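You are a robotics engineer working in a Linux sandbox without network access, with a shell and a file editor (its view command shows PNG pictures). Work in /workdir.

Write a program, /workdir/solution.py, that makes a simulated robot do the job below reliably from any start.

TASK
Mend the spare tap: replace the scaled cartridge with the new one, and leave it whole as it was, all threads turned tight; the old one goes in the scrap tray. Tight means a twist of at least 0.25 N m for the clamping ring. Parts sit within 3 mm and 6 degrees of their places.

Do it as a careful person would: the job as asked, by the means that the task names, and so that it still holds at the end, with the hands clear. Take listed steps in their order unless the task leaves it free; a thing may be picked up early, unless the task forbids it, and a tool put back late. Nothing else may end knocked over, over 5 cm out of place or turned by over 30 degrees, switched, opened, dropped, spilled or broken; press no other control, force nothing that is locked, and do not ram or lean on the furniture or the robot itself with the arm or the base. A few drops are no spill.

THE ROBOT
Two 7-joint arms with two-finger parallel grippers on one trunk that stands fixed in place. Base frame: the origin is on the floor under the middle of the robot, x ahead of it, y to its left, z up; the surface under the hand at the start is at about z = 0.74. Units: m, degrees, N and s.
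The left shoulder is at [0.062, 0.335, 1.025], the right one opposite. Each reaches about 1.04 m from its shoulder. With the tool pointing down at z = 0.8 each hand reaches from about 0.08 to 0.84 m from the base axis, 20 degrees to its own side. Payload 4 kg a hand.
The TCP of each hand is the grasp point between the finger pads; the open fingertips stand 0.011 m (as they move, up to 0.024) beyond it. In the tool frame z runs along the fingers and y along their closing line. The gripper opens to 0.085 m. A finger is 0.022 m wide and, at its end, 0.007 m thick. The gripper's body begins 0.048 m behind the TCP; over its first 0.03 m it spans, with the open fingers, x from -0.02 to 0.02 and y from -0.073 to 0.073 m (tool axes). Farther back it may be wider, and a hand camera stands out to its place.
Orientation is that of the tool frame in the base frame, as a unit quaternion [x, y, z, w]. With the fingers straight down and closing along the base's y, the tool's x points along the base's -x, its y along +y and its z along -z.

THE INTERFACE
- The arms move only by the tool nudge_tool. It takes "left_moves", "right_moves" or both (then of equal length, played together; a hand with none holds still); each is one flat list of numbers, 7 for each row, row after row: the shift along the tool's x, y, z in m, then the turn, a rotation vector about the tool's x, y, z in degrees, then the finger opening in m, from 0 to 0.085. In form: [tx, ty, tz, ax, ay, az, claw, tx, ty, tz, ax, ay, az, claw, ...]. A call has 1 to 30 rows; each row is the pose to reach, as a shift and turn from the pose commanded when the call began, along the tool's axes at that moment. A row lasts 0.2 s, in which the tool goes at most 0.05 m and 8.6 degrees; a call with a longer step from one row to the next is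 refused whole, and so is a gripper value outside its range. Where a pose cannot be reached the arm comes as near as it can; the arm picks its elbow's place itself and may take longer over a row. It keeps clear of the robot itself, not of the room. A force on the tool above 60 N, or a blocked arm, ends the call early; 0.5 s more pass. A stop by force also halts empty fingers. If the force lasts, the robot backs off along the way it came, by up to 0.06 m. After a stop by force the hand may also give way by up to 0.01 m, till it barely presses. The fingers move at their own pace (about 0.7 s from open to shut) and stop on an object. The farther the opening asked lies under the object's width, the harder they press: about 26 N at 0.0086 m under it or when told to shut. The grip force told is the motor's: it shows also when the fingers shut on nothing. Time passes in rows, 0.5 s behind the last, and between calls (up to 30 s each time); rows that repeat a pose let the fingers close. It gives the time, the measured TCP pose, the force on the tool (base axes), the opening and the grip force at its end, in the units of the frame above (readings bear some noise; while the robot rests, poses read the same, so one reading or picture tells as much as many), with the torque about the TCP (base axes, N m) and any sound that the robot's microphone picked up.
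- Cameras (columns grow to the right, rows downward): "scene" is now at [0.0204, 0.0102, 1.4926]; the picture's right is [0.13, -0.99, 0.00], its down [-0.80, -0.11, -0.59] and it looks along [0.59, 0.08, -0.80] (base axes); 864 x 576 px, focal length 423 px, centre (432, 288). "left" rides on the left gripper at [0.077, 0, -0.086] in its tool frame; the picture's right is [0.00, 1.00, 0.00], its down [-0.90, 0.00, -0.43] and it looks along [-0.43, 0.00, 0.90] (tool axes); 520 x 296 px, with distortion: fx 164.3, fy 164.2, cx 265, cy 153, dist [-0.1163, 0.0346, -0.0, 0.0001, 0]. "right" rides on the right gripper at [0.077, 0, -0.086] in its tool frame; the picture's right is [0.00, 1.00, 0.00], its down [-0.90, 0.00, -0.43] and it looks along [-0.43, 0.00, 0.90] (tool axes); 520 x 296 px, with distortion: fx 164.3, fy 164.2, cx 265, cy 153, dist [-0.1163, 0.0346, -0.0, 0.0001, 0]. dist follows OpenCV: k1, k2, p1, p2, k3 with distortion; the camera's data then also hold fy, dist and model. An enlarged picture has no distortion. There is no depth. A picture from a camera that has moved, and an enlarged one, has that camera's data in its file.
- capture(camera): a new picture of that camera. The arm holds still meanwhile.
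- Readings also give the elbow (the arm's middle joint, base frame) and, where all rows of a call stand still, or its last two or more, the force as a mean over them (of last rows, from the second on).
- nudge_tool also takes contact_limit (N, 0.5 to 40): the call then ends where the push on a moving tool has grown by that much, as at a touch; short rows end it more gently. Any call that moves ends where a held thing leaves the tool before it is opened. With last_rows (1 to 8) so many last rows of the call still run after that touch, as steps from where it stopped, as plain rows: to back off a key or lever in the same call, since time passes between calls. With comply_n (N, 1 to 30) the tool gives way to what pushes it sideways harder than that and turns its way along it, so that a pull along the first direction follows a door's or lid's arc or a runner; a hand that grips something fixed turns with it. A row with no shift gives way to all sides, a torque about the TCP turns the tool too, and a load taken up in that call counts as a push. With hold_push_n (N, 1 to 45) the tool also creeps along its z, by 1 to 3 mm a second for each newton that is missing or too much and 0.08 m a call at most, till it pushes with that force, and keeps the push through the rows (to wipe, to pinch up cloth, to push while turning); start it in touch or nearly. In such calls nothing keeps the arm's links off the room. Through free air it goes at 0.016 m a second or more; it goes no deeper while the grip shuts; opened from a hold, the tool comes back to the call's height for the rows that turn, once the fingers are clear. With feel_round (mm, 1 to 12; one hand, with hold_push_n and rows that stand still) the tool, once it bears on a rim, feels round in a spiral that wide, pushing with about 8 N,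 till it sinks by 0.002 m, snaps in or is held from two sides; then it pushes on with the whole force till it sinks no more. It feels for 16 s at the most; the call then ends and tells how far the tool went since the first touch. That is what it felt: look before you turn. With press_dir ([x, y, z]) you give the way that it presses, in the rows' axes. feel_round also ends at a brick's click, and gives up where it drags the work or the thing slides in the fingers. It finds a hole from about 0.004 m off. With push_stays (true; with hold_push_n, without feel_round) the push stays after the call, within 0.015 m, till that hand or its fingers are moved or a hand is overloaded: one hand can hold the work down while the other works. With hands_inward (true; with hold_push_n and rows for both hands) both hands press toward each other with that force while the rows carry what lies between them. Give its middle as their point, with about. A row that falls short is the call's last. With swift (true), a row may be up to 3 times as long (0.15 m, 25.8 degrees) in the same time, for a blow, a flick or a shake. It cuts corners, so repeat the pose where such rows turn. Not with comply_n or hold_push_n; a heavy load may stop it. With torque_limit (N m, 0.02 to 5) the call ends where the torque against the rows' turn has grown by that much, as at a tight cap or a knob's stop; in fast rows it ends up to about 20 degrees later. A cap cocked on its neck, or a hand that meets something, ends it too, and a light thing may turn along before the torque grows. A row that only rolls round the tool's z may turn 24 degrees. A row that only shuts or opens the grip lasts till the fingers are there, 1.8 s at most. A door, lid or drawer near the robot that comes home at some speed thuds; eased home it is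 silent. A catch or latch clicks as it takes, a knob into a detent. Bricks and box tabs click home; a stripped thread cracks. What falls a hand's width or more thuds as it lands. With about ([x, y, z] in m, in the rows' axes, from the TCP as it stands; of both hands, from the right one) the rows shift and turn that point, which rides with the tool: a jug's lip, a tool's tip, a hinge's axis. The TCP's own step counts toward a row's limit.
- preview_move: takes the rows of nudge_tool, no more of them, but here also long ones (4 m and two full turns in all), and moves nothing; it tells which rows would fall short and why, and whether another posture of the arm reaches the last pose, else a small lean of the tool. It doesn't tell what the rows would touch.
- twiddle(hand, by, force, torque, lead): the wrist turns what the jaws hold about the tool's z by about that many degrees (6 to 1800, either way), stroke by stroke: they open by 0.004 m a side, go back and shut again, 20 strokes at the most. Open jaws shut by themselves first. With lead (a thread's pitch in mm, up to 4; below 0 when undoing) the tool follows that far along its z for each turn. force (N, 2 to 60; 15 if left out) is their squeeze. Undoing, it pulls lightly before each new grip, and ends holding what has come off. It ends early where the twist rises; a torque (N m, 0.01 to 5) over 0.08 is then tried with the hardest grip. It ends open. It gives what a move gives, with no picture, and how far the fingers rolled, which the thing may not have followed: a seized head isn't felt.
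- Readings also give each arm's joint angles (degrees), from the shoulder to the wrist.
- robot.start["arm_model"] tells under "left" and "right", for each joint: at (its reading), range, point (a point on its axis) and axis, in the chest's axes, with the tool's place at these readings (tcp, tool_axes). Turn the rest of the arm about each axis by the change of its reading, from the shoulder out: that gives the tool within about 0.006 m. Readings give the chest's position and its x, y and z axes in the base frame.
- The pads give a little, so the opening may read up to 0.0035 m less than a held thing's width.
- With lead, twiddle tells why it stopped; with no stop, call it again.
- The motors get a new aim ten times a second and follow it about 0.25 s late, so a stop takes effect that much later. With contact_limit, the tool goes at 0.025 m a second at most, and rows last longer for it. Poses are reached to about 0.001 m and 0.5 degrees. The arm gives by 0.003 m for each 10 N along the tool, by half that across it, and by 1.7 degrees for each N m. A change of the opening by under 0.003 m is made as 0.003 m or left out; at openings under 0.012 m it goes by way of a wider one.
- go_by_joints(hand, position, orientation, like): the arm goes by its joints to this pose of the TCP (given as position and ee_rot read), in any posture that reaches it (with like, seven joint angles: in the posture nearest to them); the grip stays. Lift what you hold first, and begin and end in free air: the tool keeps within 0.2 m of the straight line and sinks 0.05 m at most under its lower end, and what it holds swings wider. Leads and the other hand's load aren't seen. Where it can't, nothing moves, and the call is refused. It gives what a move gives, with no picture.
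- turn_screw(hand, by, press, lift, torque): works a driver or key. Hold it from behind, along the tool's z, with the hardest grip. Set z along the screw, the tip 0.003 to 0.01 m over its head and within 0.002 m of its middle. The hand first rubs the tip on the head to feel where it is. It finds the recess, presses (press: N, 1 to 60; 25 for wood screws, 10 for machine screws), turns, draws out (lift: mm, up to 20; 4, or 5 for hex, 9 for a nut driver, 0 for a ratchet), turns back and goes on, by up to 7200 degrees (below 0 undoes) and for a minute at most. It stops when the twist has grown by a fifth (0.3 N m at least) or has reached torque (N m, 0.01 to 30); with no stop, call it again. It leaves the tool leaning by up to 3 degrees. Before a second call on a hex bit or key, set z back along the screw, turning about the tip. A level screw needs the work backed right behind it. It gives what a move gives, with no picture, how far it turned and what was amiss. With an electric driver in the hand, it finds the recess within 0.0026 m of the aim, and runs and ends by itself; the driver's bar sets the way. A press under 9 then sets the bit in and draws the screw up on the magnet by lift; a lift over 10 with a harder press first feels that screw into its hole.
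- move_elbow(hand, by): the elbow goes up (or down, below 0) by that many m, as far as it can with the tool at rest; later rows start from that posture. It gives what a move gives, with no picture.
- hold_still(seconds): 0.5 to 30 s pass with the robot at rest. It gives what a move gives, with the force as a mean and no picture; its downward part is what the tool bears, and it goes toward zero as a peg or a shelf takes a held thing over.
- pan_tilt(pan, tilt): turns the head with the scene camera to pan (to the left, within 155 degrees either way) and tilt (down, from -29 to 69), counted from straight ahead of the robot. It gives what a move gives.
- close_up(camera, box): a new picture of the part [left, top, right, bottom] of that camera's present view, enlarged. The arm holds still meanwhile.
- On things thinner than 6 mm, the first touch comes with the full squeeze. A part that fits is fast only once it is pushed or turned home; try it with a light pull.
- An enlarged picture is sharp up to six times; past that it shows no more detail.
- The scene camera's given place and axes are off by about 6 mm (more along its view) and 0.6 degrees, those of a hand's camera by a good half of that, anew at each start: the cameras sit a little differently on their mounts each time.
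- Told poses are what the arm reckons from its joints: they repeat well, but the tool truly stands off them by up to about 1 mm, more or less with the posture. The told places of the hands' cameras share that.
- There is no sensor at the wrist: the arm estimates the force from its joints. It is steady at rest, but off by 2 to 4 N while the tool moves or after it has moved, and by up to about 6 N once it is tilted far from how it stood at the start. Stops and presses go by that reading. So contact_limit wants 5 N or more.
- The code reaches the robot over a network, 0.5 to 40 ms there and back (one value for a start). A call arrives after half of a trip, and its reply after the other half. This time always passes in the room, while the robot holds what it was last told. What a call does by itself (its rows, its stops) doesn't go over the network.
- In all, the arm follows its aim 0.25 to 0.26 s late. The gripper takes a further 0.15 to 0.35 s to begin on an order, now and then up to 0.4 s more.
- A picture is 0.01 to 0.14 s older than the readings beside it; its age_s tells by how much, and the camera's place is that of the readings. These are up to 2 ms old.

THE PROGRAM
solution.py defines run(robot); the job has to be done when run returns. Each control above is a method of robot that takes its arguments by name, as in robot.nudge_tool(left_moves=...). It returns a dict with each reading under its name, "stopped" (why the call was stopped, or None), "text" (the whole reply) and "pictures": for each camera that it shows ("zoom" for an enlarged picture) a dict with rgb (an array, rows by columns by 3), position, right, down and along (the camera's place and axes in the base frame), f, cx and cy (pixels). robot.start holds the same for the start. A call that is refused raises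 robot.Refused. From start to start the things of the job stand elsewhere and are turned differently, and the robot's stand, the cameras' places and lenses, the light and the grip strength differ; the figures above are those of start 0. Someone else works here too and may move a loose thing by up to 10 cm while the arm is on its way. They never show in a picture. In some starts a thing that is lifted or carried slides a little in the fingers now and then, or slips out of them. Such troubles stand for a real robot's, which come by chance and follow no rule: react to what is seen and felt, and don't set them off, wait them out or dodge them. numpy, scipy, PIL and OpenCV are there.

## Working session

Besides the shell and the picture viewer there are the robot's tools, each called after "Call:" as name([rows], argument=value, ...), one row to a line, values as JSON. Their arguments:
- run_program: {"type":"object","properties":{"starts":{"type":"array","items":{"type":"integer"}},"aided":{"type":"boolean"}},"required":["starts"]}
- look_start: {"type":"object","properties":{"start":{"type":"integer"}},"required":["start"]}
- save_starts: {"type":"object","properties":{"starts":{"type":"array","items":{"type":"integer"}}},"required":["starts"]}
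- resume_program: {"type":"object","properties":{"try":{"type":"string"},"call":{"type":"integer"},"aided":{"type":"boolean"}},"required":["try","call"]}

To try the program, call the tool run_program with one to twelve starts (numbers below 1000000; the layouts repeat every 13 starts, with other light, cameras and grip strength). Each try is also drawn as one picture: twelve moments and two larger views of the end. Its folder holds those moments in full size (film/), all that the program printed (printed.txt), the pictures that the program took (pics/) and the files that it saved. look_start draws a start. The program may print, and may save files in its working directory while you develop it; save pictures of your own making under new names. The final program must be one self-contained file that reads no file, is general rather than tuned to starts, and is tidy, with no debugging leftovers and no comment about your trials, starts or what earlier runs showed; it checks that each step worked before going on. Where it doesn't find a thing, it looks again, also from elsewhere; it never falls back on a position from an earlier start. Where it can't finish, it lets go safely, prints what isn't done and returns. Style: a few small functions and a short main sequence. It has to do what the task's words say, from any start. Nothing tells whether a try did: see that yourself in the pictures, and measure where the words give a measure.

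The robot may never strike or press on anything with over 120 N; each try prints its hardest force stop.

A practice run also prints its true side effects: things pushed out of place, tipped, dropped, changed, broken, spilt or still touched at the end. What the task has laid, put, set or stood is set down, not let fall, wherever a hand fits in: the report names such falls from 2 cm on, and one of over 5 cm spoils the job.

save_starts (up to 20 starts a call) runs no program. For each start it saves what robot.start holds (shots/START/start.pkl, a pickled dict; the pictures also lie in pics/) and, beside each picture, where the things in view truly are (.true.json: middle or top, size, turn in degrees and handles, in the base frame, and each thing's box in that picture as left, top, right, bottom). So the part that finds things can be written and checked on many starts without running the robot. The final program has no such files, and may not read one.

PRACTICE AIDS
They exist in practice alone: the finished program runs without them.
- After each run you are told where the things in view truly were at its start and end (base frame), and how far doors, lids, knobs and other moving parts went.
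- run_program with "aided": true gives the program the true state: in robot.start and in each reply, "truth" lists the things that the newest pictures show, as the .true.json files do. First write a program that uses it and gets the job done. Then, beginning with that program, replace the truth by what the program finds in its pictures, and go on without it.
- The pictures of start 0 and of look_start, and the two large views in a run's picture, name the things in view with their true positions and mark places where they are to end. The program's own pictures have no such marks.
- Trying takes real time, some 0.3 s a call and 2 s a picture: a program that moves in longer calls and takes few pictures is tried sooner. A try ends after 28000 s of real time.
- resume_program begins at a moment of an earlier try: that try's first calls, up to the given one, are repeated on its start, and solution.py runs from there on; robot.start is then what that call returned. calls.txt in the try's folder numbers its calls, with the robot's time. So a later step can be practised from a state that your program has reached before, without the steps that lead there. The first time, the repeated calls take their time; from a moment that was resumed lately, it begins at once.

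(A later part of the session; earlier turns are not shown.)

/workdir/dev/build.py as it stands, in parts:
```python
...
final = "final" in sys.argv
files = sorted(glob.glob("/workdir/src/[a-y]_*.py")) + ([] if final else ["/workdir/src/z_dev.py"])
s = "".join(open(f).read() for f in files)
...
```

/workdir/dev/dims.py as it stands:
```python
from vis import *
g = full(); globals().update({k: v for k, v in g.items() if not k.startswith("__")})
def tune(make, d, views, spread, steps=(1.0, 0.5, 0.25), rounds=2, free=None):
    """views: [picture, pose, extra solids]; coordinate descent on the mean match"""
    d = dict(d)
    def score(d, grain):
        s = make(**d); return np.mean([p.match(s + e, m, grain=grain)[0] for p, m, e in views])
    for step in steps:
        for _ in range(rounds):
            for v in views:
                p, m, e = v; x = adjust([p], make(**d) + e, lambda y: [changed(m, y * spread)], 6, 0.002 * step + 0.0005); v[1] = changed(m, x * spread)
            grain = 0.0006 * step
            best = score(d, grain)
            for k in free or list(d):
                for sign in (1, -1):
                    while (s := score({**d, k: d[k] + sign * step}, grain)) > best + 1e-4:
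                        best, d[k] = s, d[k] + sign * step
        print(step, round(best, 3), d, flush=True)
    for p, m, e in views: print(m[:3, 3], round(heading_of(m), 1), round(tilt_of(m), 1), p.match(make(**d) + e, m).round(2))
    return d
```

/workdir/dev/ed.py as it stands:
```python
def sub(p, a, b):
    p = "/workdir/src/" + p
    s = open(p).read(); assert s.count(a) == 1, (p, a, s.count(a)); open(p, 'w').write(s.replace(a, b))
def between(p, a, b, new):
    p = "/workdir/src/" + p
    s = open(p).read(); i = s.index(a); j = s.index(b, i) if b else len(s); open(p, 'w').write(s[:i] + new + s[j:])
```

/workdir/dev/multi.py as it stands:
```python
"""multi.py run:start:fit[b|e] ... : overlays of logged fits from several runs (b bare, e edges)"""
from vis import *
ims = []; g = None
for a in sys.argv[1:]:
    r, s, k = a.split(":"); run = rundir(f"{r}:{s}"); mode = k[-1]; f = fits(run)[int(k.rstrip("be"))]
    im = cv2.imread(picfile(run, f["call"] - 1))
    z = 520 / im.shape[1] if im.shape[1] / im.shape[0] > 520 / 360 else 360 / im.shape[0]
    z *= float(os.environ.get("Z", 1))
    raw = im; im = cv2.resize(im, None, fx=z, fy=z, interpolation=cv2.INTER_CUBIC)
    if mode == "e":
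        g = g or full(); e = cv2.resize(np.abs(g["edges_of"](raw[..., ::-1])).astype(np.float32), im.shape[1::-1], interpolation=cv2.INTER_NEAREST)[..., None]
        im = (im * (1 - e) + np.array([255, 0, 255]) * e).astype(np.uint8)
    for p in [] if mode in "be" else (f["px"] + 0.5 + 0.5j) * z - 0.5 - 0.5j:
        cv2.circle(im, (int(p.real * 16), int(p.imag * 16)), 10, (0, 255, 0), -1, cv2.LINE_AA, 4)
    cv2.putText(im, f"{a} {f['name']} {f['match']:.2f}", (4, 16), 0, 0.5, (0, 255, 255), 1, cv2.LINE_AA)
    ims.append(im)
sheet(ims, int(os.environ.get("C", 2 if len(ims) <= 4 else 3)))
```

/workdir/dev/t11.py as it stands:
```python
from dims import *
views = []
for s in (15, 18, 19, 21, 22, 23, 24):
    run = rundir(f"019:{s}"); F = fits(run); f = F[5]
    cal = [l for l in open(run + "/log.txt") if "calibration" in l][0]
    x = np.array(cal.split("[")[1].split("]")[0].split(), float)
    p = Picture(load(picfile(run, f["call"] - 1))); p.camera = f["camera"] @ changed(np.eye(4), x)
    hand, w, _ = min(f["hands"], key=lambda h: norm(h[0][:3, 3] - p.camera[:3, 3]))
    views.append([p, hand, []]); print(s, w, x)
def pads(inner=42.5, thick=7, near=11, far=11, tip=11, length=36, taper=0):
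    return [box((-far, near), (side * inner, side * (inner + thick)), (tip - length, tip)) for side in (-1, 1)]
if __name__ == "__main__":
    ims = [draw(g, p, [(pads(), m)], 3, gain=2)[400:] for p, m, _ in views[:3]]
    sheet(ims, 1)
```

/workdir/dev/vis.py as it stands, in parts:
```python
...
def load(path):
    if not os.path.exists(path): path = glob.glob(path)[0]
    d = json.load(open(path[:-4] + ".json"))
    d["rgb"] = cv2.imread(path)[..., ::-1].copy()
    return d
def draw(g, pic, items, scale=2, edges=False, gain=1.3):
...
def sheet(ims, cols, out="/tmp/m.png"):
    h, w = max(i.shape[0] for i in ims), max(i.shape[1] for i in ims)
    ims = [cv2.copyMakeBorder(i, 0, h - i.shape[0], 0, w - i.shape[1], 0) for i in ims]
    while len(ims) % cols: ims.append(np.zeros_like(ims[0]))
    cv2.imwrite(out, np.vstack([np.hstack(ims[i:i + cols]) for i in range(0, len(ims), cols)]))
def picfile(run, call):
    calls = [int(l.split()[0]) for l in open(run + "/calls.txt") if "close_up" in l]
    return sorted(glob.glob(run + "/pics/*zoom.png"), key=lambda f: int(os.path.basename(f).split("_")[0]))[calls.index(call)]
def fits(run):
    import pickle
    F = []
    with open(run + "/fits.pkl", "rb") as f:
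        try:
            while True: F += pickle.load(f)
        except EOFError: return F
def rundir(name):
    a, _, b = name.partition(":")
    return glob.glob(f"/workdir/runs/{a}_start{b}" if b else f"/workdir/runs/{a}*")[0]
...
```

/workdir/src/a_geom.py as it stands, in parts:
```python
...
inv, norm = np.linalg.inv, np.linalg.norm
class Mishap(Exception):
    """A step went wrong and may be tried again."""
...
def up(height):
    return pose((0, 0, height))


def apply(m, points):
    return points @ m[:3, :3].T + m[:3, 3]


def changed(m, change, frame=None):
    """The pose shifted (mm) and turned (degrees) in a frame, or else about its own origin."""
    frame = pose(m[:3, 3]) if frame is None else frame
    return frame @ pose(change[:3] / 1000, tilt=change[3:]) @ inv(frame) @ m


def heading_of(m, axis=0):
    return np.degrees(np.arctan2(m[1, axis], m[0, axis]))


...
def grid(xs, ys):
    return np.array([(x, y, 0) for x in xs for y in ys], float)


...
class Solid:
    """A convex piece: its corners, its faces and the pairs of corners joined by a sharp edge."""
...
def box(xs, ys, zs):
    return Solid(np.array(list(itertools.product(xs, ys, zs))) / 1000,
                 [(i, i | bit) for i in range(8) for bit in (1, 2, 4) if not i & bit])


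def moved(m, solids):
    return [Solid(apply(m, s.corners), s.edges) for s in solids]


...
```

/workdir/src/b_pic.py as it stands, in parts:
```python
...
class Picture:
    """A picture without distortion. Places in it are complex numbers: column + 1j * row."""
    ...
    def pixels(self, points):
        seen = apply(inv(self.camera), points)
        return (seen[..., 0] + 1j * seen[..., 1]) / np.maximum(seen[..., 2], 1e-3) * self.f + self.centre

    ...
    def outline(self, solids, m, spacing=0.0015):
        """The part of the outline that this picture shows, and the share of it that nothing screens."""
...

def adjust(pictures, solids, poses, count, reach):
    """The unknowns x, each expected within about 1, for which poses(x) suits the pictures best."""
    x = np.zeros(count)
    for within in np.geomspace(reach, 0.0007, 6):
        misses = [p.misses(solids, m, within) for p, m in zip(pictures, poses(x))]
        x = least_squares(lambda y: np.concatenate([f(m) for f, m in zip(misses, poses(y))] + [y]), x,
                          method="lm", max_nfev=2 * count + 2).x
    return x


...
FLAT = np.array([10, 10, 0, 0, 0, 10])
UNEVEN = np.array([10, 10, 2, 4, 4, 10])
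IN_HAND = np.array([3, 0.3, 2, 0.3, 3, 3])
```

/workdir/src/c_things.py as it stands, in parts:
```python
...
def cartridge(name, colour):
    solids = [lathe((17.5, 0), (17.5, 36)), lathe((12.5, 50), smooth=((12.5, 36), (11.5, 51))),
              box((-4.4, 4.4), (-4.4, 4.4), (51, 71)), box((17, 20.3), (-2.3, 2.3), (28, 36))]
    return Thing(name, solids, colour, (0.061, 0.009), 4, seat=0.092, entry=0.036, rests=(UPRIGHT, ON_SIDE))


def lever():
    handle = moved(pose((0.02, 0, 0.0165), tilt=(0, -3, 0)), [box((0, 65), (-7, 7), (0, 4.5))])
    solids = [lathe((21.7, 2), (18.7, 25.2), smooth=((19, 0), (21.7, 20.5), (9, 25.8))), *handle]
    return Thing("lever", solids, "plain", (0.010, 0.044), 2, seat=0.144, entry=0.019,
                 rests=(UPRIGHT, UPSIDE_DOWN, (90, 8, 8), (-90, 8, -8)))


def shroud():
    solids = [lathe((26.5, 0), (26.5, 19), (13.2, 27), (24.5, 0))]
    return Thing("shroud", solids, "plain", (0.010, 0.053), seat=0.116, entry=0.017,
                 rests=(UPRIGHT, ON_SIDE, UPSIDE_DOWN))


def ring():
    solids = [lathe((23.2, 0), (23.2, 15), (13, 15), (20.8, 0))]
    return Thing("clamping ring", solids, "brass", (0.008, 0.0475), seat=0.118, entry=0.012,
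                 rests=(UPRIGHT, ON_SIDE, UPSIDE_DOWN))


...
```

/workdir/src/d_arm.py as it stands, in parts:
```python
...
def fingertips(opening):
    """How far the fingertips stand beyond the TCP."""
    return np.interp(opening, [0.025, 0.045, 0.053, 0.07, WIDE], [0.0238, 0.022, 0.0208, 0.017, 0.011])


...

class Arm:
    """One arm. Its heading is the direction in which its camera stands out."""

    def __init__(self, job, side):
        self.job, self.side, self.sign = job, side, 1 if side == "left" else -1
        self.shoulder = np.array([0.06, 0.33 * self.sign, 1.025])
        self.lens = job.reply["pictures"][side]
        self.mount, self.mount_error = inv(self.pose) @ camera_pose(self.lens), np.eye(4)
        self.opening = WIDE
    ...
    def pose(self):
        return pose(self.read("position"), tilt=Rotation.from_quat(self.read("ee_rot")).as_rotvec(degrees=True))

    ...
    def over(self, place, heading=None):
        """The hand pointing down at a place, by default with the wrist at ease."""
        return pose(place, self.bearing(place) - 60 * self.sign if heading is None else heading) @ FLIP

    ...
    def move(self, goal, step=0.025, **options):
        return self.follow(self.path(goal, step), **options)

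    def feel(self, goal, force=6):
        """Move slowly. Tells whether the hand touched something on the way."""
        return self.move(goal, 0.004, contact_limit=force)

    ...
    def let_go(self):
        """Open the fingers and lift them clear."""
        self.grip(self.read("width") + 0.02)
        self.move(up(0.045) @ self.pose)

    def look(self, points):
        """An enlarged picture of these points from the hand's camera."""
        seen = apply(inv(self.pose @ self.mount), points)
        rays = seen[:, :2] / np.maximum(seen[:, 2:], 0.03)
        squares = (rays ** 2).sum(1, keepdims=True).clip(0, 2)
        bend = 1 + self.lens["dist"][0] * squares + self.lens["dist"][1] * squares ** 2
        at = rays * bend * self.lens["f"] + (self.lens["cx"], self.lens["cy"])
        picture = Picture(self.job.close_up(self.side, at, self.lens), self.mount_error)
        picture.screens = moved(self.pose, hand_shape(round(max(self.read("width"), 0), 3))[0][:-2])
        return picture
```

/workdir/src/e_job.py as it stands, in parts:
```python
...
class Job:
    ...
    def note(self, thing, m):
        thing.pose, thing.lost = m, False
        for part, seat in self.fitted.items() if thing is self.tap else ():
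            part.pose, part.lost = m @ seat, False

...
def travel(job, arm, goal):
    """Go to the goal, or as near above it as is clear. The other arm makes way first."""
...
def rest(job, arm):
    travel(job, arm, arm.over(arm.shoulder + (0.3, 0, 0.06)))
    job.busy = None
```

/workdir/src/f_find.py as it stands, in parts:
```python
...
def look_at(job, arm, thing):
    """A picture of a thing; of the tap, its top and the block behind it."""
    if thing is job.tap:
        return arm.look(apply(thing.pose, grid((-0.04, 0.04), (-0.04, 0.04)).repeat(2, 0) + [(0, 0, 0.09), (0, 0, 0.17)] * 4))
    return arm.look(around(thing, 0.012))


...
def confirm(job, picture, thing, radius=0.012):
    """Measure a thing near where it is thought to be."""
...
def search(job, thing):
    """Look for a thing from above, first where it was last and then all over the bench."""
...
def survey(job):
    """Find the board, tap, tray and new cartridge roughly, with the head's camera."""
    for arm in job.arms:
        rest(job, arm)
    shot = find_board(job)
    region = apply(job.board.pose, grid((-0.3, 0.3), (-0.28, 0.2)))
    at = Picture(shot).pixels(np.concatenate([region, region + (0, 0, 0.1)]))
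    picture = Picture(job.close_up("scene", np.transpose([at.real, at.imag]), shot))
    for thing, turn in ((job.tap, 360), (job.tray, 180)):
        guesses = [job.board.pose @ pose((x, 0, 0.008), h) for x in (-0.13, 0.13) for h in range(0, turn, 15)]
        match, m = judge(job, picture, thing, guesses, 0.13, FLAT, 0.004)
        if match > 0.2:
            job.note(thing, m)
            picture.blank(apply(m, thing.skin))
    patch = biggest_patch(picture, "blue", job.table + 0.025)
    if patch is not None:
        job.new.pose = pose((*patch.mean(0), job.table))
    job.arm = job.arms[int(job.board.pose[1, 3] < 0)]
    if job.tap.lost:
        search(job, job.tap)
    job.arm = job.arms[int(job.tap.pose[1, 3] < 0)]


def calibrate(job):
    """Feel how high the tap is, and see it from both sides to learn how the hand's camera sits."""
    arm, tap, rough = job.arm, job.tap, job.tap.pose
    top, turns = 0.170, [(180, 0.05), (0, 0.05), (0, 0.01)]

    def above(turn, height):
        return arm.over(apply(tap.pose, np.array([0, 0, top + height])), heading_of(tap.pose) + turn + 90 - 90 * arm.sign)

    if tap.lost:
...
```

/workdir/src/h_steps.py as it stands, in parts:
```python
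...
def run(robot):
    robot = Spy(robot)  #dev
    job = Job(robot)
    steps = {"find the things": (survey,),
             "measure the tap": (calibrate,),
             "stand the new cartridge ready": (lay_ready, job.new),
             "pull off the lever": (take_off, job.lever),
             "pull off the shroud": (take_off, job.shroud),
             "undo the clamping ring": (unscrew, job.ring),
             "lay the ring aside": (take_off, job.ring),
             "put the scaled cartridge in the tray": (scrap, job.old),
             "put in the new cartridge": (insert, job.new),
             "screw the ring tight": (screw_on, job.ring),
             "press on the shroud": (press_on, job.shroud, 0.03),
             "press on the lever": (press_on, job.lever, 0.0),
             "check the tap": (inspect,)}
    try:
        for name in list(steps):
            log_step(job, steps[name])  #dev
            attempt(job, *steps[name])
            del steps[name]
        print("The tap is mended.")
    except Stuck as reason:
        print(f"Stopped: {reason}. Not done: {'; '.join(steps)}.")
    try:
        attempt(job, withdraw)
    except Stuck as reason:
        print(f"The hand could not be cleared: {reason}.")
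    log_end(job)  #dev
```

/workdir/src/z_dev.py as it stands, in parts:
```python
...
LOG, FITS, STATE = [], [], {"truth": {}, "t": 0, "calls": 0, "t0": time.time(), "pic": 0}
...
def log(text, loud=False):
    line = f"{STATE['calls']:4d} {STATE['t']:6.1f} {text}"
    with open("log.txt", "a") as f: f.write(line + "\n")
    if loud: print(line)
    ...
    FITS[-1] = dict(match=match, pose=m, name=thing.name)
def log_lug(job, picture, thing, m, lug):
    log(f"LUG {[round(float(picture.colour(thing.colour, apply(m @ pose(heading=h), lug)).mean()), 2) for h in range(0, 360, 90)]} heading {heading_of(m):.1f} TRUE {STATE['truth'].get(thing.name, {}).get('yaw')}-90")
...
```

View /tmp/m.png

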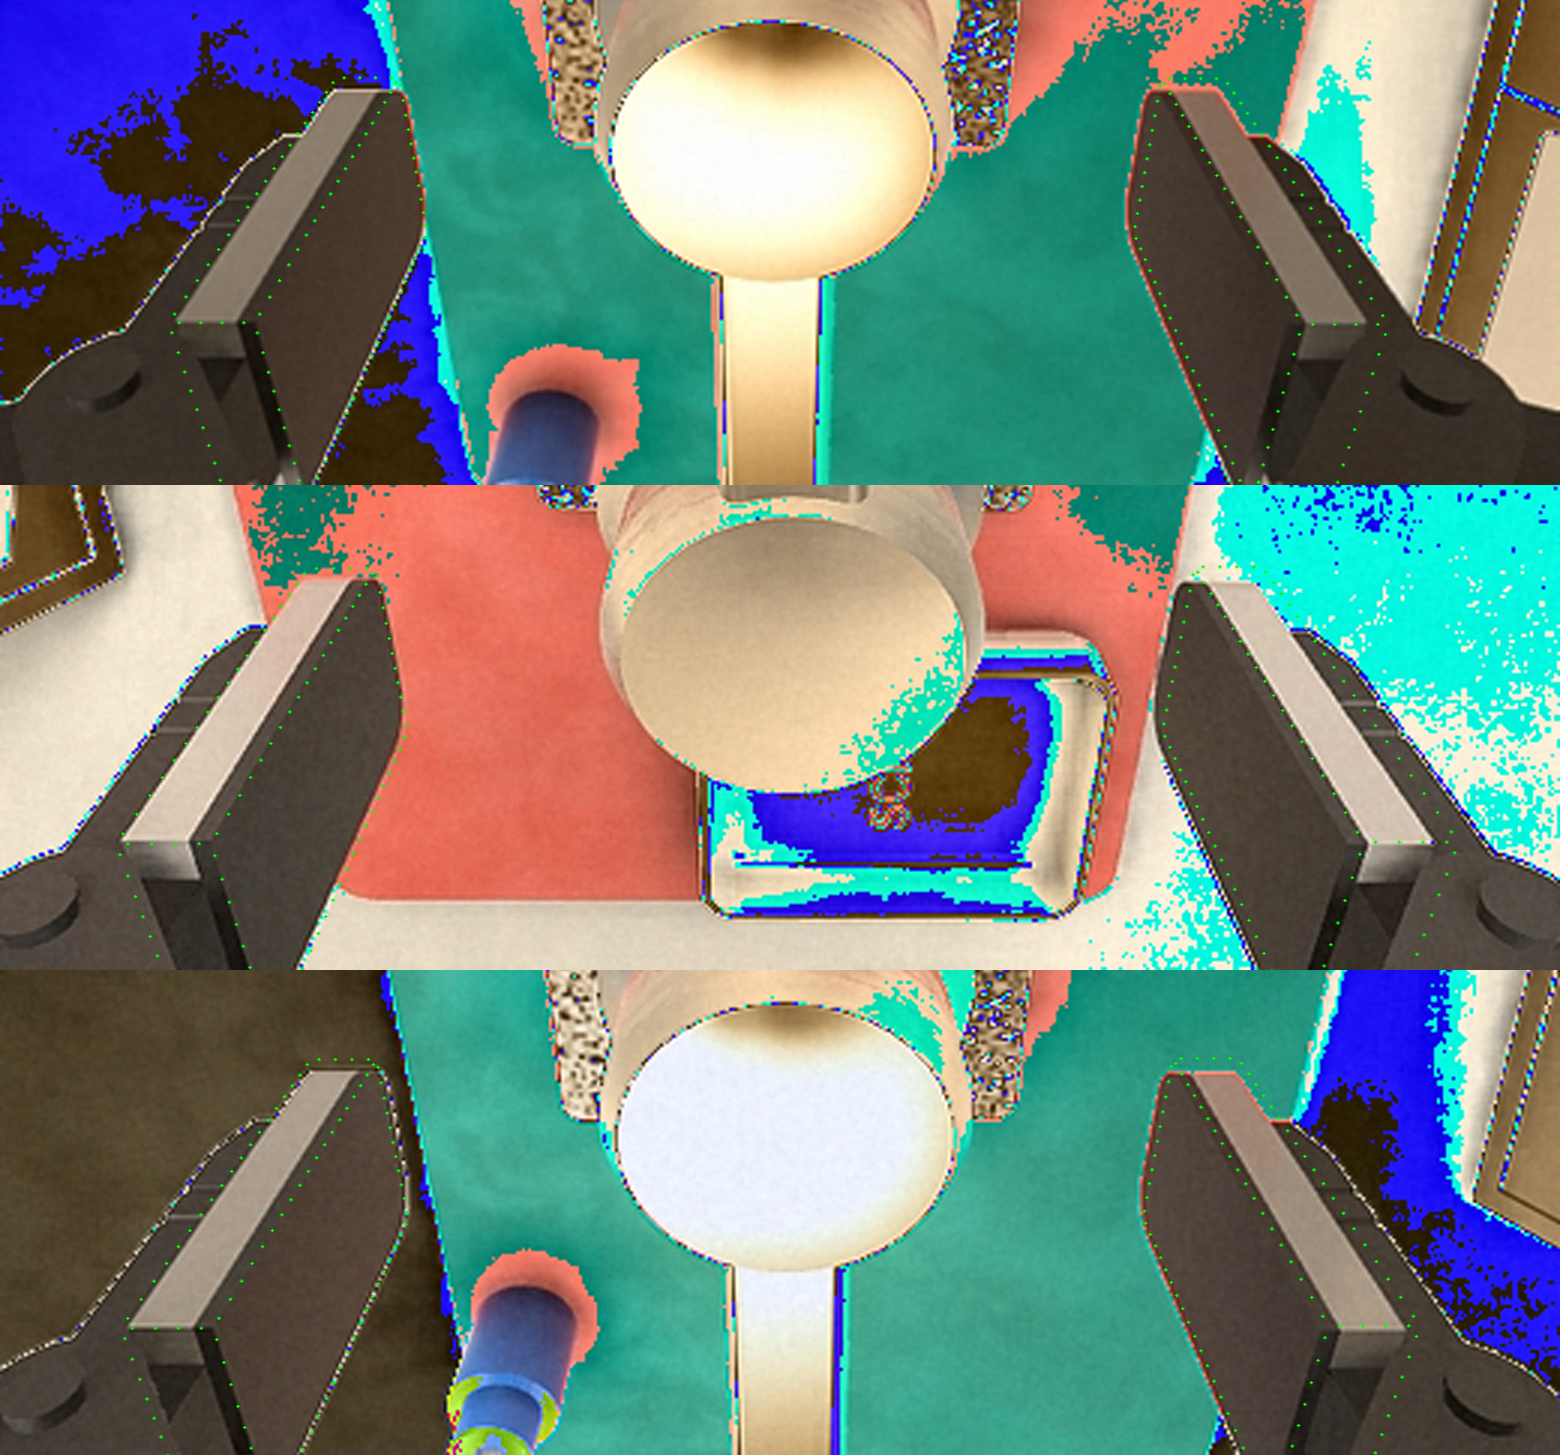

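```bash
cd /workdir/dev && cat > t12.py <<'E'
from t11 import *
def pads(inner=42.5, mid=1.3, outer=49.5, half=11, tip=10, heel=-26):
    return [box((-half, half), (side * a, side * b), (heel, tip)) for side in (-1, 1) for a, b in ((inner + max(mid, 0.2), outer), (inner, inner + max(mid, 0.2)))]
d = dict(inner=42.3, mid=1.3, outer=48.5, half=11, tip=10, heel=-26)
orig = [v[1].copy() for v in views]
d = tune(pads, d, views, np.zeros(6), steps=(0.5,), rounds=1, free=["inner", "outer", "tip", "heel"])
d = tune(pads, d, views, np.array([2, 2, 2, .1, .1, .1]), steps=(0.5, 0.25), rounds=1)
for v, o in zip(views, orig): print((inv(o) @ v[1])[:3, 3] * 1000)
ims = [draw(g, p, [(pads(**d), m)], 2, gain=1.5)[260:] for p, m, _ in views[3:6]]
sheet(ims, 1)
E
OMP_NUM_THREADS=1 python3 t12.py 2>&1 | tail -n +8 | cut -c1-150 | head -30
```

```text
0.5 0.317 {'inner': 42.8, 'mid': 1.3, 'outer': 49.0, 'half': 11, 'tip': 13.0, 'heel': -25.0}
[ 0.6434 -0.0394  0.9279] 90.3 179.6 [0.38]
[0.6446 0.0586 0.9279] -90.0 179.8 [0.38]
[ 0.5907 -0.0877  0.9276] 89.7 179.8 [0.4]
[0.6431 0.0102 0.9284] -90.2 179.6 [0.47]
[0.6391 0.0603 0.9277] -89.6 179.8 [0.1]
[0.5938 0.1128 0.9286] -89.4 179.8 [0.17]
[0.6411 0.0081 0.9289] -90.2 179.7 [0.32]
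0.5 0.623 {'inner': 42.8, 'mid': 1.3, 'outer': 49.0, 'half': 11, 'tip': 12.5, 'heel': -25.0}
0.25 0.638 {'inner': 42.8, 'mid': 1.3, 'outer': 49.0, 'half': 11, 'tip': 12.5, 'heel': -25.0}
[ 0.6428 -0.0405  0.9267] 90.3 179.6 [0.63]
[0.6453 0.0595 0.9268] -90.0 179.8 [0.66]
[ 0.5904 -0.0884  0.9269] 89.7 179.9 [0.65]
[0.6433 0.0105 0.9282] -90.2 179.6 [0.64]
[0.6379 0.061  0.927 ] -89.6 179.8 [0.65]
[0.5935 0.1145 0.9274] -89.3 179.8 [0.63]
[0.6408 0.0075 0.9276] -90.1 179.7 [0.61]
[-1.0877 -0.5997  1.2166]
[-0.9172 -0.7225  1.0783]
[-0.6777 -0.2936  0.69  ]
[-0.2656 -0.2268  0.2149]
[-0.6603  1.2137  0.6972]
[-1.7528  0.294   1.1864]
[0.5665 0.3207 1.3353]
```

View /tmp/m.png

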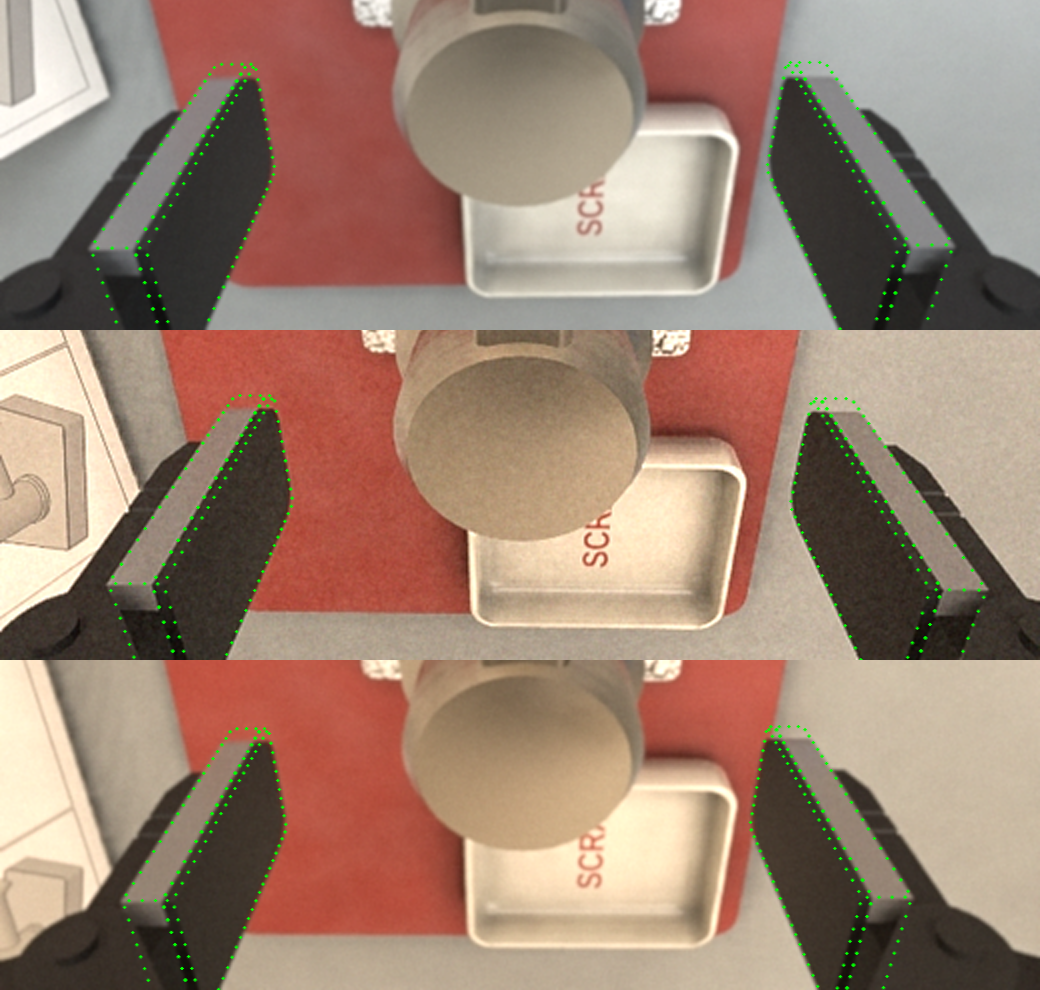

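```bash
cd /workdir/dev && cat > t13.py <<'E'
from t11 import *
def pads(inner=42.4, mid=1.3, outer=48.6, half=11, tip=12.5, heel=-25, r=3):
    out = []
    for side in (-1, 1):
        for a, b in ((inner + mid, outer), (inner, inner + mid)):
            prof = [(-half, heel), (half, heel), (half, tip - r), (half - r, tip), (r - half, tip), (-half, tip - r)]
            c = np.array([(x, side * y, z) for y in (a, b) for x, z in prof]) / 1000
            out.append(Solid(c, [(k + i, k + (i + 1) % 6) for k in (0, 6) for i in range(6)] + [(0, 6), (1, 7)]))
    return out
if __name__ == "__main__":
    d = dict(inner=42.4, mid=1.3, outer=48.6, half=11, tip=12.5, heel=-25, r=2)
    orig = [v[1].copy() for v in views]
    d = tune(pads, d, views, np.array([2, 2, 2, .1, .1, .1]), steps=(0.5, 0.25, 0.125), rounds=2, free=["mid", "outer", "half", "tip", "r"])
    e = np.array([(inv(o) @ v[1])[:3, 3] * 1000 for v, o in zip(views, orig)]); print(e, e.mean(0))
    ims = [draw(g, p, [(pads(**d), m)], 2, gain=1.5)[260:] for p, m, _ in views[3:5]]
    sheet(ims, 1)
E
OMP_NUM_THREADS=1 python3 t13.py 2>&1 | tail -n +8 | cut -c1-150 | head -30; grep -h HOLD ../runs/019*/log.txt | cut -c12-
```

```text
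0.5 0.71 {'inner': 42.4, 'mid': 1.3, 'outer': 48.6, 'half': 11, 'tip': 12.0, 'heel': -25, 'r': 3.5}
0.25 0.715 {'inner': 42.4, 'mid': 1.3, 'outer': 48.6, 'half': 11, 'tip': 12.0, 'heel': -25, 'r': 3.5}
0.125 0.728 {'inner': 42.4, 'mid': 1.425, 'outer': 48.725, 'half': 11, 'tip': 12.125, 'heel': -25, 'r': 3.625}
[ 0.6428 -0.0399  0.9272] 90.3 179.6 [0.72]
[0.6453 0.059  0.9273] -90.1 179.8 [0.76]
[ 0.5904 -0.0879  0.9274] 89.6 179.9 [0.74]
[0.6433 0.01   0.9286] -90.2 179.6 [0.72]
[0.6379 0.0604 0.9274] -89.6 179.9 [0.74]
[0.5935 0.114  0.9279] -89.3 179.8 [0.71]
[0.6408 0.0071 0.928 ] -90.1 179.7 [0.7]
[[-0.5211 -0.5827  0.7526]
 [-0.3703 -0.7107  0.6256]
 [-0.1584 -0.2723  0.2501]
 [ 0.1487 -0.2487 -0.2138]
 [-0.1406  1.2259  0.2677]
 [-1.2275  0.2823  0.742 ]
 [ 1.0298  0.2967  0.8528]] [-0.1771 -0.0014  0.4681]
 HOLD new cartridge shift [-1.3 -0.6  0.9] turn [ 0.2 -1.2 -0.8] now [-0.9 -0.4 77.7]
 HOLD clamping ring shift [-0.7 -0.6  1.3] turn [-0.  -0.6 -0.1] now [-1.  -0.5 24.9]
 HOLD shroud shift [-0.7 -0.4  0.5] turn [-0.  -1.4 -0.3] now [-0.3 -0.3 22.2]
 HOLD lever shift [-0.6 -0.3  1.7] turn [-0.  -0.5  1.4] now [-1.3 -0.2 25.7]
 HOLD new cartridge shift [ 0.1 -0.5  0.2] turn [ 0.1 -0.4 -0.6] now [-0.4 -0.4 77. ]
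 HOLD clamping ring shift [ 0.6 -0.6  0.6] turn [-0.   0.1  0.3] now [ 0.6 -0.6 23.8]
 HOLD shroud shift [-0.5 -0.3  0.1] turn [-0.  -1.  -0.1] now [ 0.  -0.3 22.4]
 HOLD lever shift [ 0.1 -0.4  0.4] turn [-0.  -0.4  1.1] now [ 0.1 -0.4 24.1]
 HOLD new cartridge shift [-0.4 -0.2  0.1] turn [-0.  -0.2 -1. ] now [-0.6 -0.2 77.1]
 HOLD clamping ring shift [-0.4 -0.3  5. ] turn [0.  0.3 0.1] now [-0.6 -0.4 28.2]
 HOLD shroud shift [-0.9 -0.1  0.3] turn [-0.  -0.7  0. ] now [-1.5 -0.2 23. ]
 HOLD lever shift [-0.1 -0.4  0.2] turn [-0.   0.1 -0.1] now [ 0.2 -0.4 23.8]
 HOLD new cartridge shift [ 0.7 -0.2  4.7] turn [ 0.1 -0.1  0. ] now [ 0.2  0.3 81.6]
 HOLD clamping ring shift [-0.4 -0.2  0.8] turn [-0.  0. -0.] now [-0.  -0.3 23.6]
 HOLD shroud shift [-0.1 -0.   0.2] turn [-0.  -0.3  0.1] now [-0.2 -0.  22.4]
 HOLD lever shift [-1.  -0.1  1. ] turn [-0.  -0.6  1. ] now [-1.2 -0.1 24.4]
 HOLD new cartridge shift [-1.2  1.   2.7] turn [ 0.2 -0.4  0.4] now [-1.1  1.  79.3]
 HOLD clamping ring shift [0.2 1.4 0.2] turn [0.  0.  0.2] now [ 0.2  1.4 22.5]
 HOLD shroud shift [-0.3  1.6 -0.2] turn [ 0.  -0.3 -0. ] now [-0.1  1.7 22.6]
 HOLD lever shift [0.5 1.6 0.3] turn [ 0.  -0.4  0.6] now [ 0.7  1.6 23.9]
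 HOLD new cartridge shift [-0.7 -0.2  0.5] turn [ 0.1 -0.4 -0.4] now [-0.9  0.5 76.9]
 HOLD clamping ring shift [-0.  -0.1  1.5] turn [0.  0.5 0.1] now [-0.5 -0.  24. ]
 HOLD shroud shift [-0.5  0.3  6.4] turn [ 0.  -0.5  1.2] now [-0.8  0.3 29. ]
 HOLD lever shift [-0.8  0.1  1. ] turn [ 0.  -0.6  0.6] now [-1.   0.1 24.4]
 HOLD new cartridge shift [1.1 0.  0.6] turn [ 0.1 -0.5  1. ] now [ 0.3  0.2 77.1]
 HOLD clamping ring shift [-0.6  0.3  2.2] turn [-0.  -0.3 -1.1] now [-0.8  0.4 25.1]
 HOLD shroud shift [-0.4 -0.2  1.8] turn [ 0.  -0.9 -0.8] now [-0.3 -0.3 23.2]
 HOLD lever shift [-1.4  0.3  1.5] turn [ 0.1 -0.4 -0.3] now [-1.6  0.2 25.1]
```

```bash
cd /workdir/dev && python3 - <<'E'
from ed import *
sub("d_arm.py", "class Arm:", '''def open_pads():
    """The plates and rubber pads of the wide open fingers, in the tool frame."""
    profile = [(-11, -25), (11, -25), (11, 8.5), (7.4, 12.1), (-7.4, 12.1), (-11, 8.5)]
    edges = [(k + i, k + (i + 1) % 6) for k in (0, 6) for i in range(6)] + [(0, 6), (1, 7)]
    return [Solid(np.array([(x, side * y, z) for y in faces for x, z in profile]) / 1000, edges)
            for side in (-1, 1) for faces in ((42.4, 43.8), (43.8, 48.7))]


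class Arm:''')
sub("d_arm.py", """        return picture
""", '''        return picture

    def learn_camera(self):
        """Learn how the hand's camera truly sits from how it sees the open fingers."""
        pads = open_pads()
        picture = self.look(apply(self.pose, np.concatenate([pad.corners for pad in pads])))
        picture.screens = []
        match, m = fit(picture, pads, [self.pose @ up(z) for z in (-0.008, -0.004, 0, 0.004, 0.008)], 0.009, ON_MOUNT)
        log_pads(self, picture, pads, match, m)  #dev
        if match < 0.4:
            raise Mishap(f"the {self.side} hand's fingers were not seen")
        self.mount_error = self.mount_error @ inv(picture.camera) @ self.pose @ inv(m) @ picture.camera
''')
between("b_pic.py", "def adjust(", "FLAT =", '''def refine(picture, solids, m, reach, spread, frame):
    """The pose near m that suits the edges best; spread tells how far each shift and turn may be off."""
    x = np.zeros(6)
    for within in np.geomspace(reach, 0.0007, 6):
        misses = picture.misses(solids, changed(m, x * spread, frame), within)
        x = least_squares(lambda y: np.concatenate([misses(changed(m, y * spread, frame)), y]), x, method="lm", max_nfev=14).x
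    return changed(m, x * spread, frame)


def fit(picture, solids, guesses, radius, spread, grain=0.0015, frame=None):
    """(match, pose) of the best fit. Each guess is slid about within the radius in steps of grain,
    and the best few are refined."""
    steps = np.arange(-round(radius / grain), round(radius / grain) + 1) * grain
    shifts, rough = grid(steps, steps), []
    for m in guesses:
        match = picture.match(solids, m, shifts, grain)
        for _ in range(2):
            best = match.argmax()
            rough.append((match[best], pose(shifts[best]) @ m))
            match[norm(shifts - shifts[best], axis=1) < 3 * grain] = -1
    rough.sort(key=lambda r: -r[0])
    fine = [refine(picture, solids, m, 1.7 * grain, spread, frame) for _, m in rough[:3 + len(guesses) // 40]]
    return max(((picture.match(solids, m)[0], m) for m in fine), key=lambda f: f[0])


''')
sub("b_pic.py", "IN_HAND = np.array([3, 0.3, 2, 0.3, 3, 3])\n", "IN_HAND = np.array([3, 0.3, 2, 0.3, 3, 3])\nON_MOUNT = np.array([5, 5, 5, 0.4, 0.4, 0.4])\n")
sub("f_find.py", """    for arm in job.arms:
        rest(job, arm)
""", """    for arm in job.arms:
        rest(job, arm)
        arm.learn_camera()
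""")
between("f_find.py", "def calibrate(", None, '''def measure_tap(job):
    """Find the tap exactly with the working hand's camera, and feel how high it is."""
    arm, tap = job.arm, job.tap
    rough = tap.pose

    def above(height):
        return arm.over(apply(tap.pose, np.array([0, 0, 0.17 + fingertips(0) + height])))

    if tap.lost:
        search(job, tap)
    arm.opening = 0.0
    travel(job, arm, above(0.035))
    confirm(job, look_at(job, arm, tap), tap, 0.04)
    arm.move(above(0.015))
    if not arm.feel(above(-0.015)):
        raise Mishap("the tap's top was not felt")
    rise = arm.pose[2, 3] - above(0)[2, 3]
    log(f"rise {rise:.4f} tcp z {arm.pose[2, 3]:.4f}")  #dev
    arm.let_go()
    job.table += rise
    job.note(tap, up(rise) @ tap.pose)
    shift = tap.pose[:3, 3] - rough[:3, 3]
    for thing in (job.board, job.tray, job.new):
        if thing.pose is not None and norm(shift) < 0.04:
            thing.pose = pose(shift) @ thing.pose


''')
sub("h_steps.py", '(calibrate,)', '(measure_tap,)')
sub("z_dev.py", "def log_lug(", '''def log_pads(arm, picture, pads, match, m):
    d = inv(arm.pose) @ m
    log(f"FIT {len(FITS)} PADS {arm.side} match={match:.2f} shift {(d[:3, 3] * 1000).round(2)} turn {Rotation.from_matrix(d[:3, :3]).as_rotvec(degrees=True).round(2)}")
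    FITS.append(dict(name="pads", match=match, pose=m, camera=picture.camera, call=picture.call, told=picture.told, px=picture.pixels(picture.outline(pads, m)[0]), hands=[(arm.pose, 0.085, None)], args=None, fitted={}))
    with open("fits.pkl", "ab") as f: pickle.dump(FITS[-1:], f)
def log_lug(''')
E
python3 build.py; cat > t14.py <<'E'
from dims import *
T = dict(tap=tap(), lever=lever(), shroud=shroud(), ring=ring(), old=cartridge("scaled cartridge", "plain"), new=cartridge("new cartridge", "blue"))
N = {t.name: t for t in T.values()}
def shape(f, skip=()): return N["tap"].solids + [s for n, m in f["fitted"].items() for s in moved(m, N[n].solids)]
for s in (13, 14, 16, 15, 18, 19, 21, 22, 23, 24):
    run = rundir(f"019:{s}"); F = fits(run); f = F[5]
    p = Picture(load(picfile(run, f["call"] - 1)))
    hand, w, _ = min(f["hands"], key=lambda h: norm(h[0][:3, 3] - p.camera[:3, 3]))
    match, m = fit(p, open_pads(), [hand @ up(z) for z in (-0.008, -0.004, 0, 0.004, 0.008)], 0.009, ON_MOUNT)
    d = inv(hand) @ m; E = inv(p.camera) @ hand @ inv(m) @ p.camera
    print(s, round(match, 2), (d[:3, 3] * 1000).round(1), Rotation.from_matrix(d[:3, :3]).as_rotvec(degrees=True).round(2))
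    for f in F[3:6]:
        p = Picture(load(picfile(run, f["call"] - 1)), E); t = np.array(f["truth"]["centre"]) + (0, 0.0335, -0.064)
        a, m = fit(p, shape(f), [pose(t, -90)], 0.006, FLAT)
        b, n = fit(p, shape(f), [m], 0.0015, np.array([10, 10, 3, 2, 2, 10]))
        hand = min(f["hands"], key=lambda h: norm(h[0][:3, 3] - p.camera[:3, 3]))[0]
        top = np.array([0, 0, 0.16]); r = Rotation.from_matrix(hand[:3, :3].T @ (n @ inv(pose(heading=heading_of(n))))[:3, :3] @ hand[:3, :3]).as_rotvec(degrees=True)
        print("    flat", round(a, 2), ((m[:3, 3] - t) * 1000).round(1), round(heading_of(m), 1), "free", round(b, 2), ((apply(n, top) - top - t) * 1000).round(1), r.round(2)[:2])
E
OMP_NUM_THREADS=1 python3 t14.py
```

```text
1314 lines
13 0.74 [ 3.5  4.2 -5.3] [ 0.07  0.02 -0.09]
    flat 0.62 [-1.1  1.2  0. ] -89.7 free 0.63 [-1.   1.1 -0. ] [-0.1  -0.01]
    flat 0.59 [ 0.1 -0.1  0. ] -90.3 free 0.61 [ 0.1 -0.2 -0. ] [ 0.05 -0.32]
    flat 0.62 [ 0.1 -0.5  0. ] -90.4 free 0.63 [ 0.1 -0.4 -0.3] [-0.01 -0.3 ]
14 0.69 [1.4 3.6 3.6] [-0.08  0.02 -0.03]
    flat 0.62 [1.7 0.5 0. ] -89.7 free 0.64 [ 1.6  0.5 -0.1] [ 0.17 -0.06]
    flat 0.61 [-0.6  0.   0. ] -89.3 free 0.65 [-0.4  0.  -0.1] [-0.24 -0.04]
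    flat 0.62 [-0.4 -0.3  0. ] -89.3 free 0.65 [-0.2 -0.4  0.3] [-0.21 -0.05]
16 0.69 [ 2.5  2.1 -0.2] [-0.16  0.07  0.11]
    flat 0.55 [-0.3 -0.6  0. ] -89.2 free 0.64 [-0.4 -0.7 -0.1] [0.24 0.13]
    flat 0.62 [0.2 0.7 0. ] -89.8 free 0.65 [ 0.2  0.6 -0.1] [-0.    0.34]
    flat 0.68 [-0.   0.9  0. ] -89.8 free 0.71 [-0.   0.6 -0.4] [-0.01  0.34]
15 0.71 [-0.8 -1.3  4.4] [-0.07  0.03  0.03]
    flat 0.58 [-0.6  0.7  0. ] -89.4 free 0.63 [-0.8  0.2  0.9] [0.04 0.35]
    flat 0.61 [0.4 0.8 0. ] -89.8 free 0.63 [0.5 1.2 0.8] [ 0.02 -0.1 ]
    flat 0.69 [0.3 0.9 0. ] -89.7 free 0.7 [0.3 1.2 0.5] [-0.   -0.07]
18 0.76 [ 2.4 -0.9 -2.2] [-0.05  0.08  0.14]
    flat 0.58 [1.  1.9 0. ] -89.9 free 0.63 [1.2 2.1 0.8] [-0.21 -0.19]
    flat 0.57 [0.  0.6 0. ] -90.5 free 0.61 [-0.2  0.4  0.6] [ 0.14 -0.09]
    flat 0.64 [0.2 0.4 0. ] -89.9 free 0.66 [0.2 0.1 0.6] [ 0.1  -0.08]
19 0.73 [ 1.6 -1.2 -1.5] [-0.07  0.07  0.08]
    flat 0.57 [-0.5  1.3  0. ] -89.2 free 0.61 [-0.3  1.2  0.2] [0.28 0.24]
    flat 0.63 [-1.2  2.   0. ] -89.9 free 0.69 [-1.   2.1  0.3] [0.22 0.22]
    flat 0.66 [-1.1  2.4  0. ] -90.0 free 0.7 [-0.8  2.2 -0.2] [0.24 0.28]
21 0.71 [ 2.6 -0.  -2.8] [ 0.05  0.01 -0.  ]
    flat 0.58 [ 0.1 -1.2  0. ] -90.2 free 0.63 [ 0.4 -1.1  0.2] [-0.23  0.19]
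    flat 0.59 [0.1 0.4 0. ] -89.8 free 0.62 [-0.2  0.1  0.4] [ 0.15 -0.51]
    flat 0.61 [ 0.3 -0.3  0. ] -90.7 free 0.63 [ 0.2 -0.4  0.1] [ 0.11 -0.58]
22 0.74 [ 1.9  2.3 -3.6] [-0.19  0.02  0.15]
    flat 0.63 [-1.2  1.5  0. ] -89.9 free 0.65 [-1.   1.5  0.1] [-0.15  0.03]
    flat 0.58 [-1.4 -0.2  0. ] -90.3 free 0.62 [-1.3 -0.2 -0.1] [-0.14 -0.37]
    flat 0.59 [-0.9 -0.8  0. ] -90.3 free 0.65 [-0.8 -0.6 -0.3] [-0.2  -0.52]
23 0.71 [-3.3 -0.3  3. ] [ 0.07 -0.   -0.06]
    flat 0.6 [-1.1  0.4  0. ] -90.4 free 0.64 [-0.8  0.7  0.7] [-0.23  0.11]
    flat 0.57 [0.2 0.6 0. ] -90.5 free 0.61 [0.1 0.2 0.7] [ 0.12 -0.49]
    flat 0.61 [0.1 0.5 0. ] -89.5 free 0.64 [0.1 0.1 0.7] [ 0.01 -0.52]
24 0.71 [2.  1.3 0. ] [ 0.02  0.02 -0.15]
    flat 0.61 [ 0.9 -1.3  0. ] -89.5 free 0.63 [ 0.9 -0.9  0.8] [0.04 0.04]
    flat 0.59 [-0.5 -0.2  0. ] -89.7 free 0.62 [-0.5 -0.4  0.2] [-0.1  -0.19]
    flat 0.51 [0.5 1.4 0. ] -90.3 free 0.64 [0.6 0.2 2.1] [ 0.03 -0.1 ]
```

```bash
cd /workdir/dev && sed -n 5,26p ../runs/019_start24/log.txt | cut -c1-140; cat ../runs/019_start24/pics/0*zoom.json | head -c 1500; Z=1.3 C=3 python3 multi.py 019:24:4 019:24:5 019:24:5b
```

```text
   4    8.7 TRUTH new car [0.537, 0.003, 0.783] y162.0 t0
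   4    8.7 FIT 1 scrap tray match=0.69 col=0.97 p=[0.6138 0.1754 0.748 ] h=-90.1 tilt=0.0 TRUE [0.608, 0.18, 0.76] yaw -90.0 tilt 0 err=[ 5
   4    8.7 STEP calibrate  real 16
   5   19.0    l p=[0.6475 0.0039 0.9776] h=-89.8 tilt=0.3 err=[-0.  -0.2 -0.4] F=[-0.2, -0.3, -0.4] Tz=-0.08 w=0.0 wr=62 q56=-3,98  
   6   19.0 FIT 2 tap match=0.56 col=0.72 p=[0.6414 0.0082 0.748 ] h=-90.2 tilt=0.0 TRUE [0.643, -0.024, 0.812] yaw 0.0 tilt 0 err=[-1.8 -0.
   6   19.0 TRUTH new car [0.537, 0.003, 0.783] y162.0 t0
   7   20.4    l p=[0.6413 0.0081 0.9569] h=-90.2 tilt=0.3 err=[-0.1 -0.1 -1.1] F=[2.0, 0.8, 0.2] Tz=0.02 w=0.0 wr=62 q56=-2,92  
   8   22.2    l p=[0.6409 0.0079 0.9421] h=-90.2 tilt=0.1 err=[-0.5 -0.3 19.1] F=[0.1, 1.6, 0.0] Tz=-0.05 w=0.0 wr=62 q56=-2,88 {'contact_l
   8   22.2 rise 0.0003 tcp z 0.9421
   9   23.6    l p=[0.6421 0.0091 0.9683] h=-90.2 tilt=0.3 err=[ 0.7  0.9 -0. ] F=[-0.5, 0.2, -0.8] Tz=0.07 w=0.0851 wr=62 q56=-2,94  
  10   27.4    l p=[0.6418 0.0088 0.9678] h=89.8 tilt=0.2 err= F=[1.9, -2.4, 1.0] Tz=0.03 w=0.0851 wr=-110 q56=-28,96  
  11   28.1    l p=[0.6414 0.0077 0.9686] h=89.8 tilt=0.3 err=[ 0.  -0.5  0.3] F=[2.5, -1.3, 0.9] Tz=-0.08 w=0.0851 wr=-110 q56=-28,96  
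  13   31.8    l p=[0.6417 0.0085 0.9685] h=-90.6 tilt=0.3 err= F=[1.1, -0.7, 0.0] Tz=0.01 w=0.0851 wr=54 q56=26,95  
  14   32.6    l p=[0.6418 0.0084 0.9681] h=-90.1 tilt=0.7 err=[ 0.4  0.2 -0.2] F=[1.7, 0.9, -0.4] Tz=0.23 w=0.0851 wr=54 q56=26,97  
  16   33.4    l p=[0.6417 0.0083 0.9686] h=-90.1 tilt=0.5 err= F=[1.6, 1.0, -0.4] Tz=0.23 w=0.0851 wr=54 q56=26,97  
  17   34.3    l p=[0.6411 0.0081 0.9289] h=-90.2 tilt=0.3 err=[-0.3 -0.1  0.6] F=[3.7, 1.4, 0.7] Tz=0.1 w=0.0851 wr=52 q56=26,88  
  18   34.3 calibration [-0.6358  0.1075  1.2144 -0.1757 -0.2568 -0.127 ] [0.4879 0.464  0.479 ]
  18   34.3 FIT 3 tap match=0.49 col=1.00 p=[0.6455 0.0104 0.7491] h=-89.8 tilt=0.3 TRUE [0.643, -0.024, 0.812] yaw 0.0 tilt 0 err=[2.3 1.2 
  18   34.3 TRUTH new car [0.537, 0.003, 0.783] y162.0 t0
  18   34.3 FIT 4 tap match=0.46 col=1.00 p=[0.6412 0.0073 0.7491] h=-89.8 tilt=0.3 TRUE [0.643, -0.024, 0.812] yaw 0.0 tilt 0 err=[-1.4 -1.
  18   34.3 TRUTH new car [0.537, 0.003, 0.783] y162.0 t0
  18   34.3 FIT 5 tap match=0.48 col=1.00 p=[0.6414 0.0074 0.7491] h=-89.8 tilt=0.3 TRUE [0.643, -0.024, 0.812] yaw 0.0 tilt 0 err=[-1.2 -1.
{"position": [0.0115, 0.0313, 1.4893], "right": [0.4206, -0.9072, 0.0], "down": [-0.7517, -0.3485, -0.5599], "along": [0.5079, 0.2355, -0.8286], "f": 762.8, "cx": 174.8, "cy": 287.0, "age_s": 0.112}{"position": [0.648, -0.0736, 1.0634], "right": [-1.0, -0.0068, -0.0017], "down": [-0.0069, 0.9019, 0.4319], "along": [-0.0015, 0.4319, -0.9019], "f": 464.1, "cx": 259.9, "cy": 162.3, "age_s": 0.13}{"position": [0.6424, 0.0839, 1.0548], "right": [1.0, -0.0013, -0.0027], "down": [-0.0, -0.9018, 0.4322], "along": [-0.003, -0.4322, -0.9018], "f": 446.5, "cx": 258.5, "cy": 153.3, "age_s": 0.113}{"position": [0.6426, -0.0693, 1.054], "right": [-1.0, -0.0007, 0.01],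 "down": [0.0037, 0.9022, 0.4313], "along": [-0.0093, 0.4314, -0.9022], "f": 446.0, "cx": 259.9, "cy": 153.1, "age_s": 0.126}{"position": [0.641, -0.0691, 1.0153], "right": [-1.0, -0.0006, -0.0038], "down": [-0.0022, 0.904, 0.4276], "along": [0.0032, 0.4276, -0.904], "f": 357.4, "cx": 259.9, "cy": 107.8, "age_s": 0.122}{"position": [0.5412, -0.0004, 1.0558], "right": [-0.997, 0.0772, 0.0028], "down": [0.071, 0.9013, 0.4274], "along": [0.0304, 0.4264, -0.9041], "f": 258.3, "cx": 271.3, "cy": 266.7, "age_s": 0.108}{"position": [0.5402, 0.0008, 0.939], "right": [-0.9971, 0.0765, -0.0015], "down": [0.0685, 0.8992, 0.4321], "along": [0.0345, 0.4307, -0.9019], "f": 496.0, "cx": 256.7, "cy": 401.4, "age_s": 0.138}{"position": [0.6431, -0.068, 1.0431], "right": [-1.0, -0.006, -0.0005], "down": [-0.0056, 0.9036, 0.4285], "along": [-0.0
```

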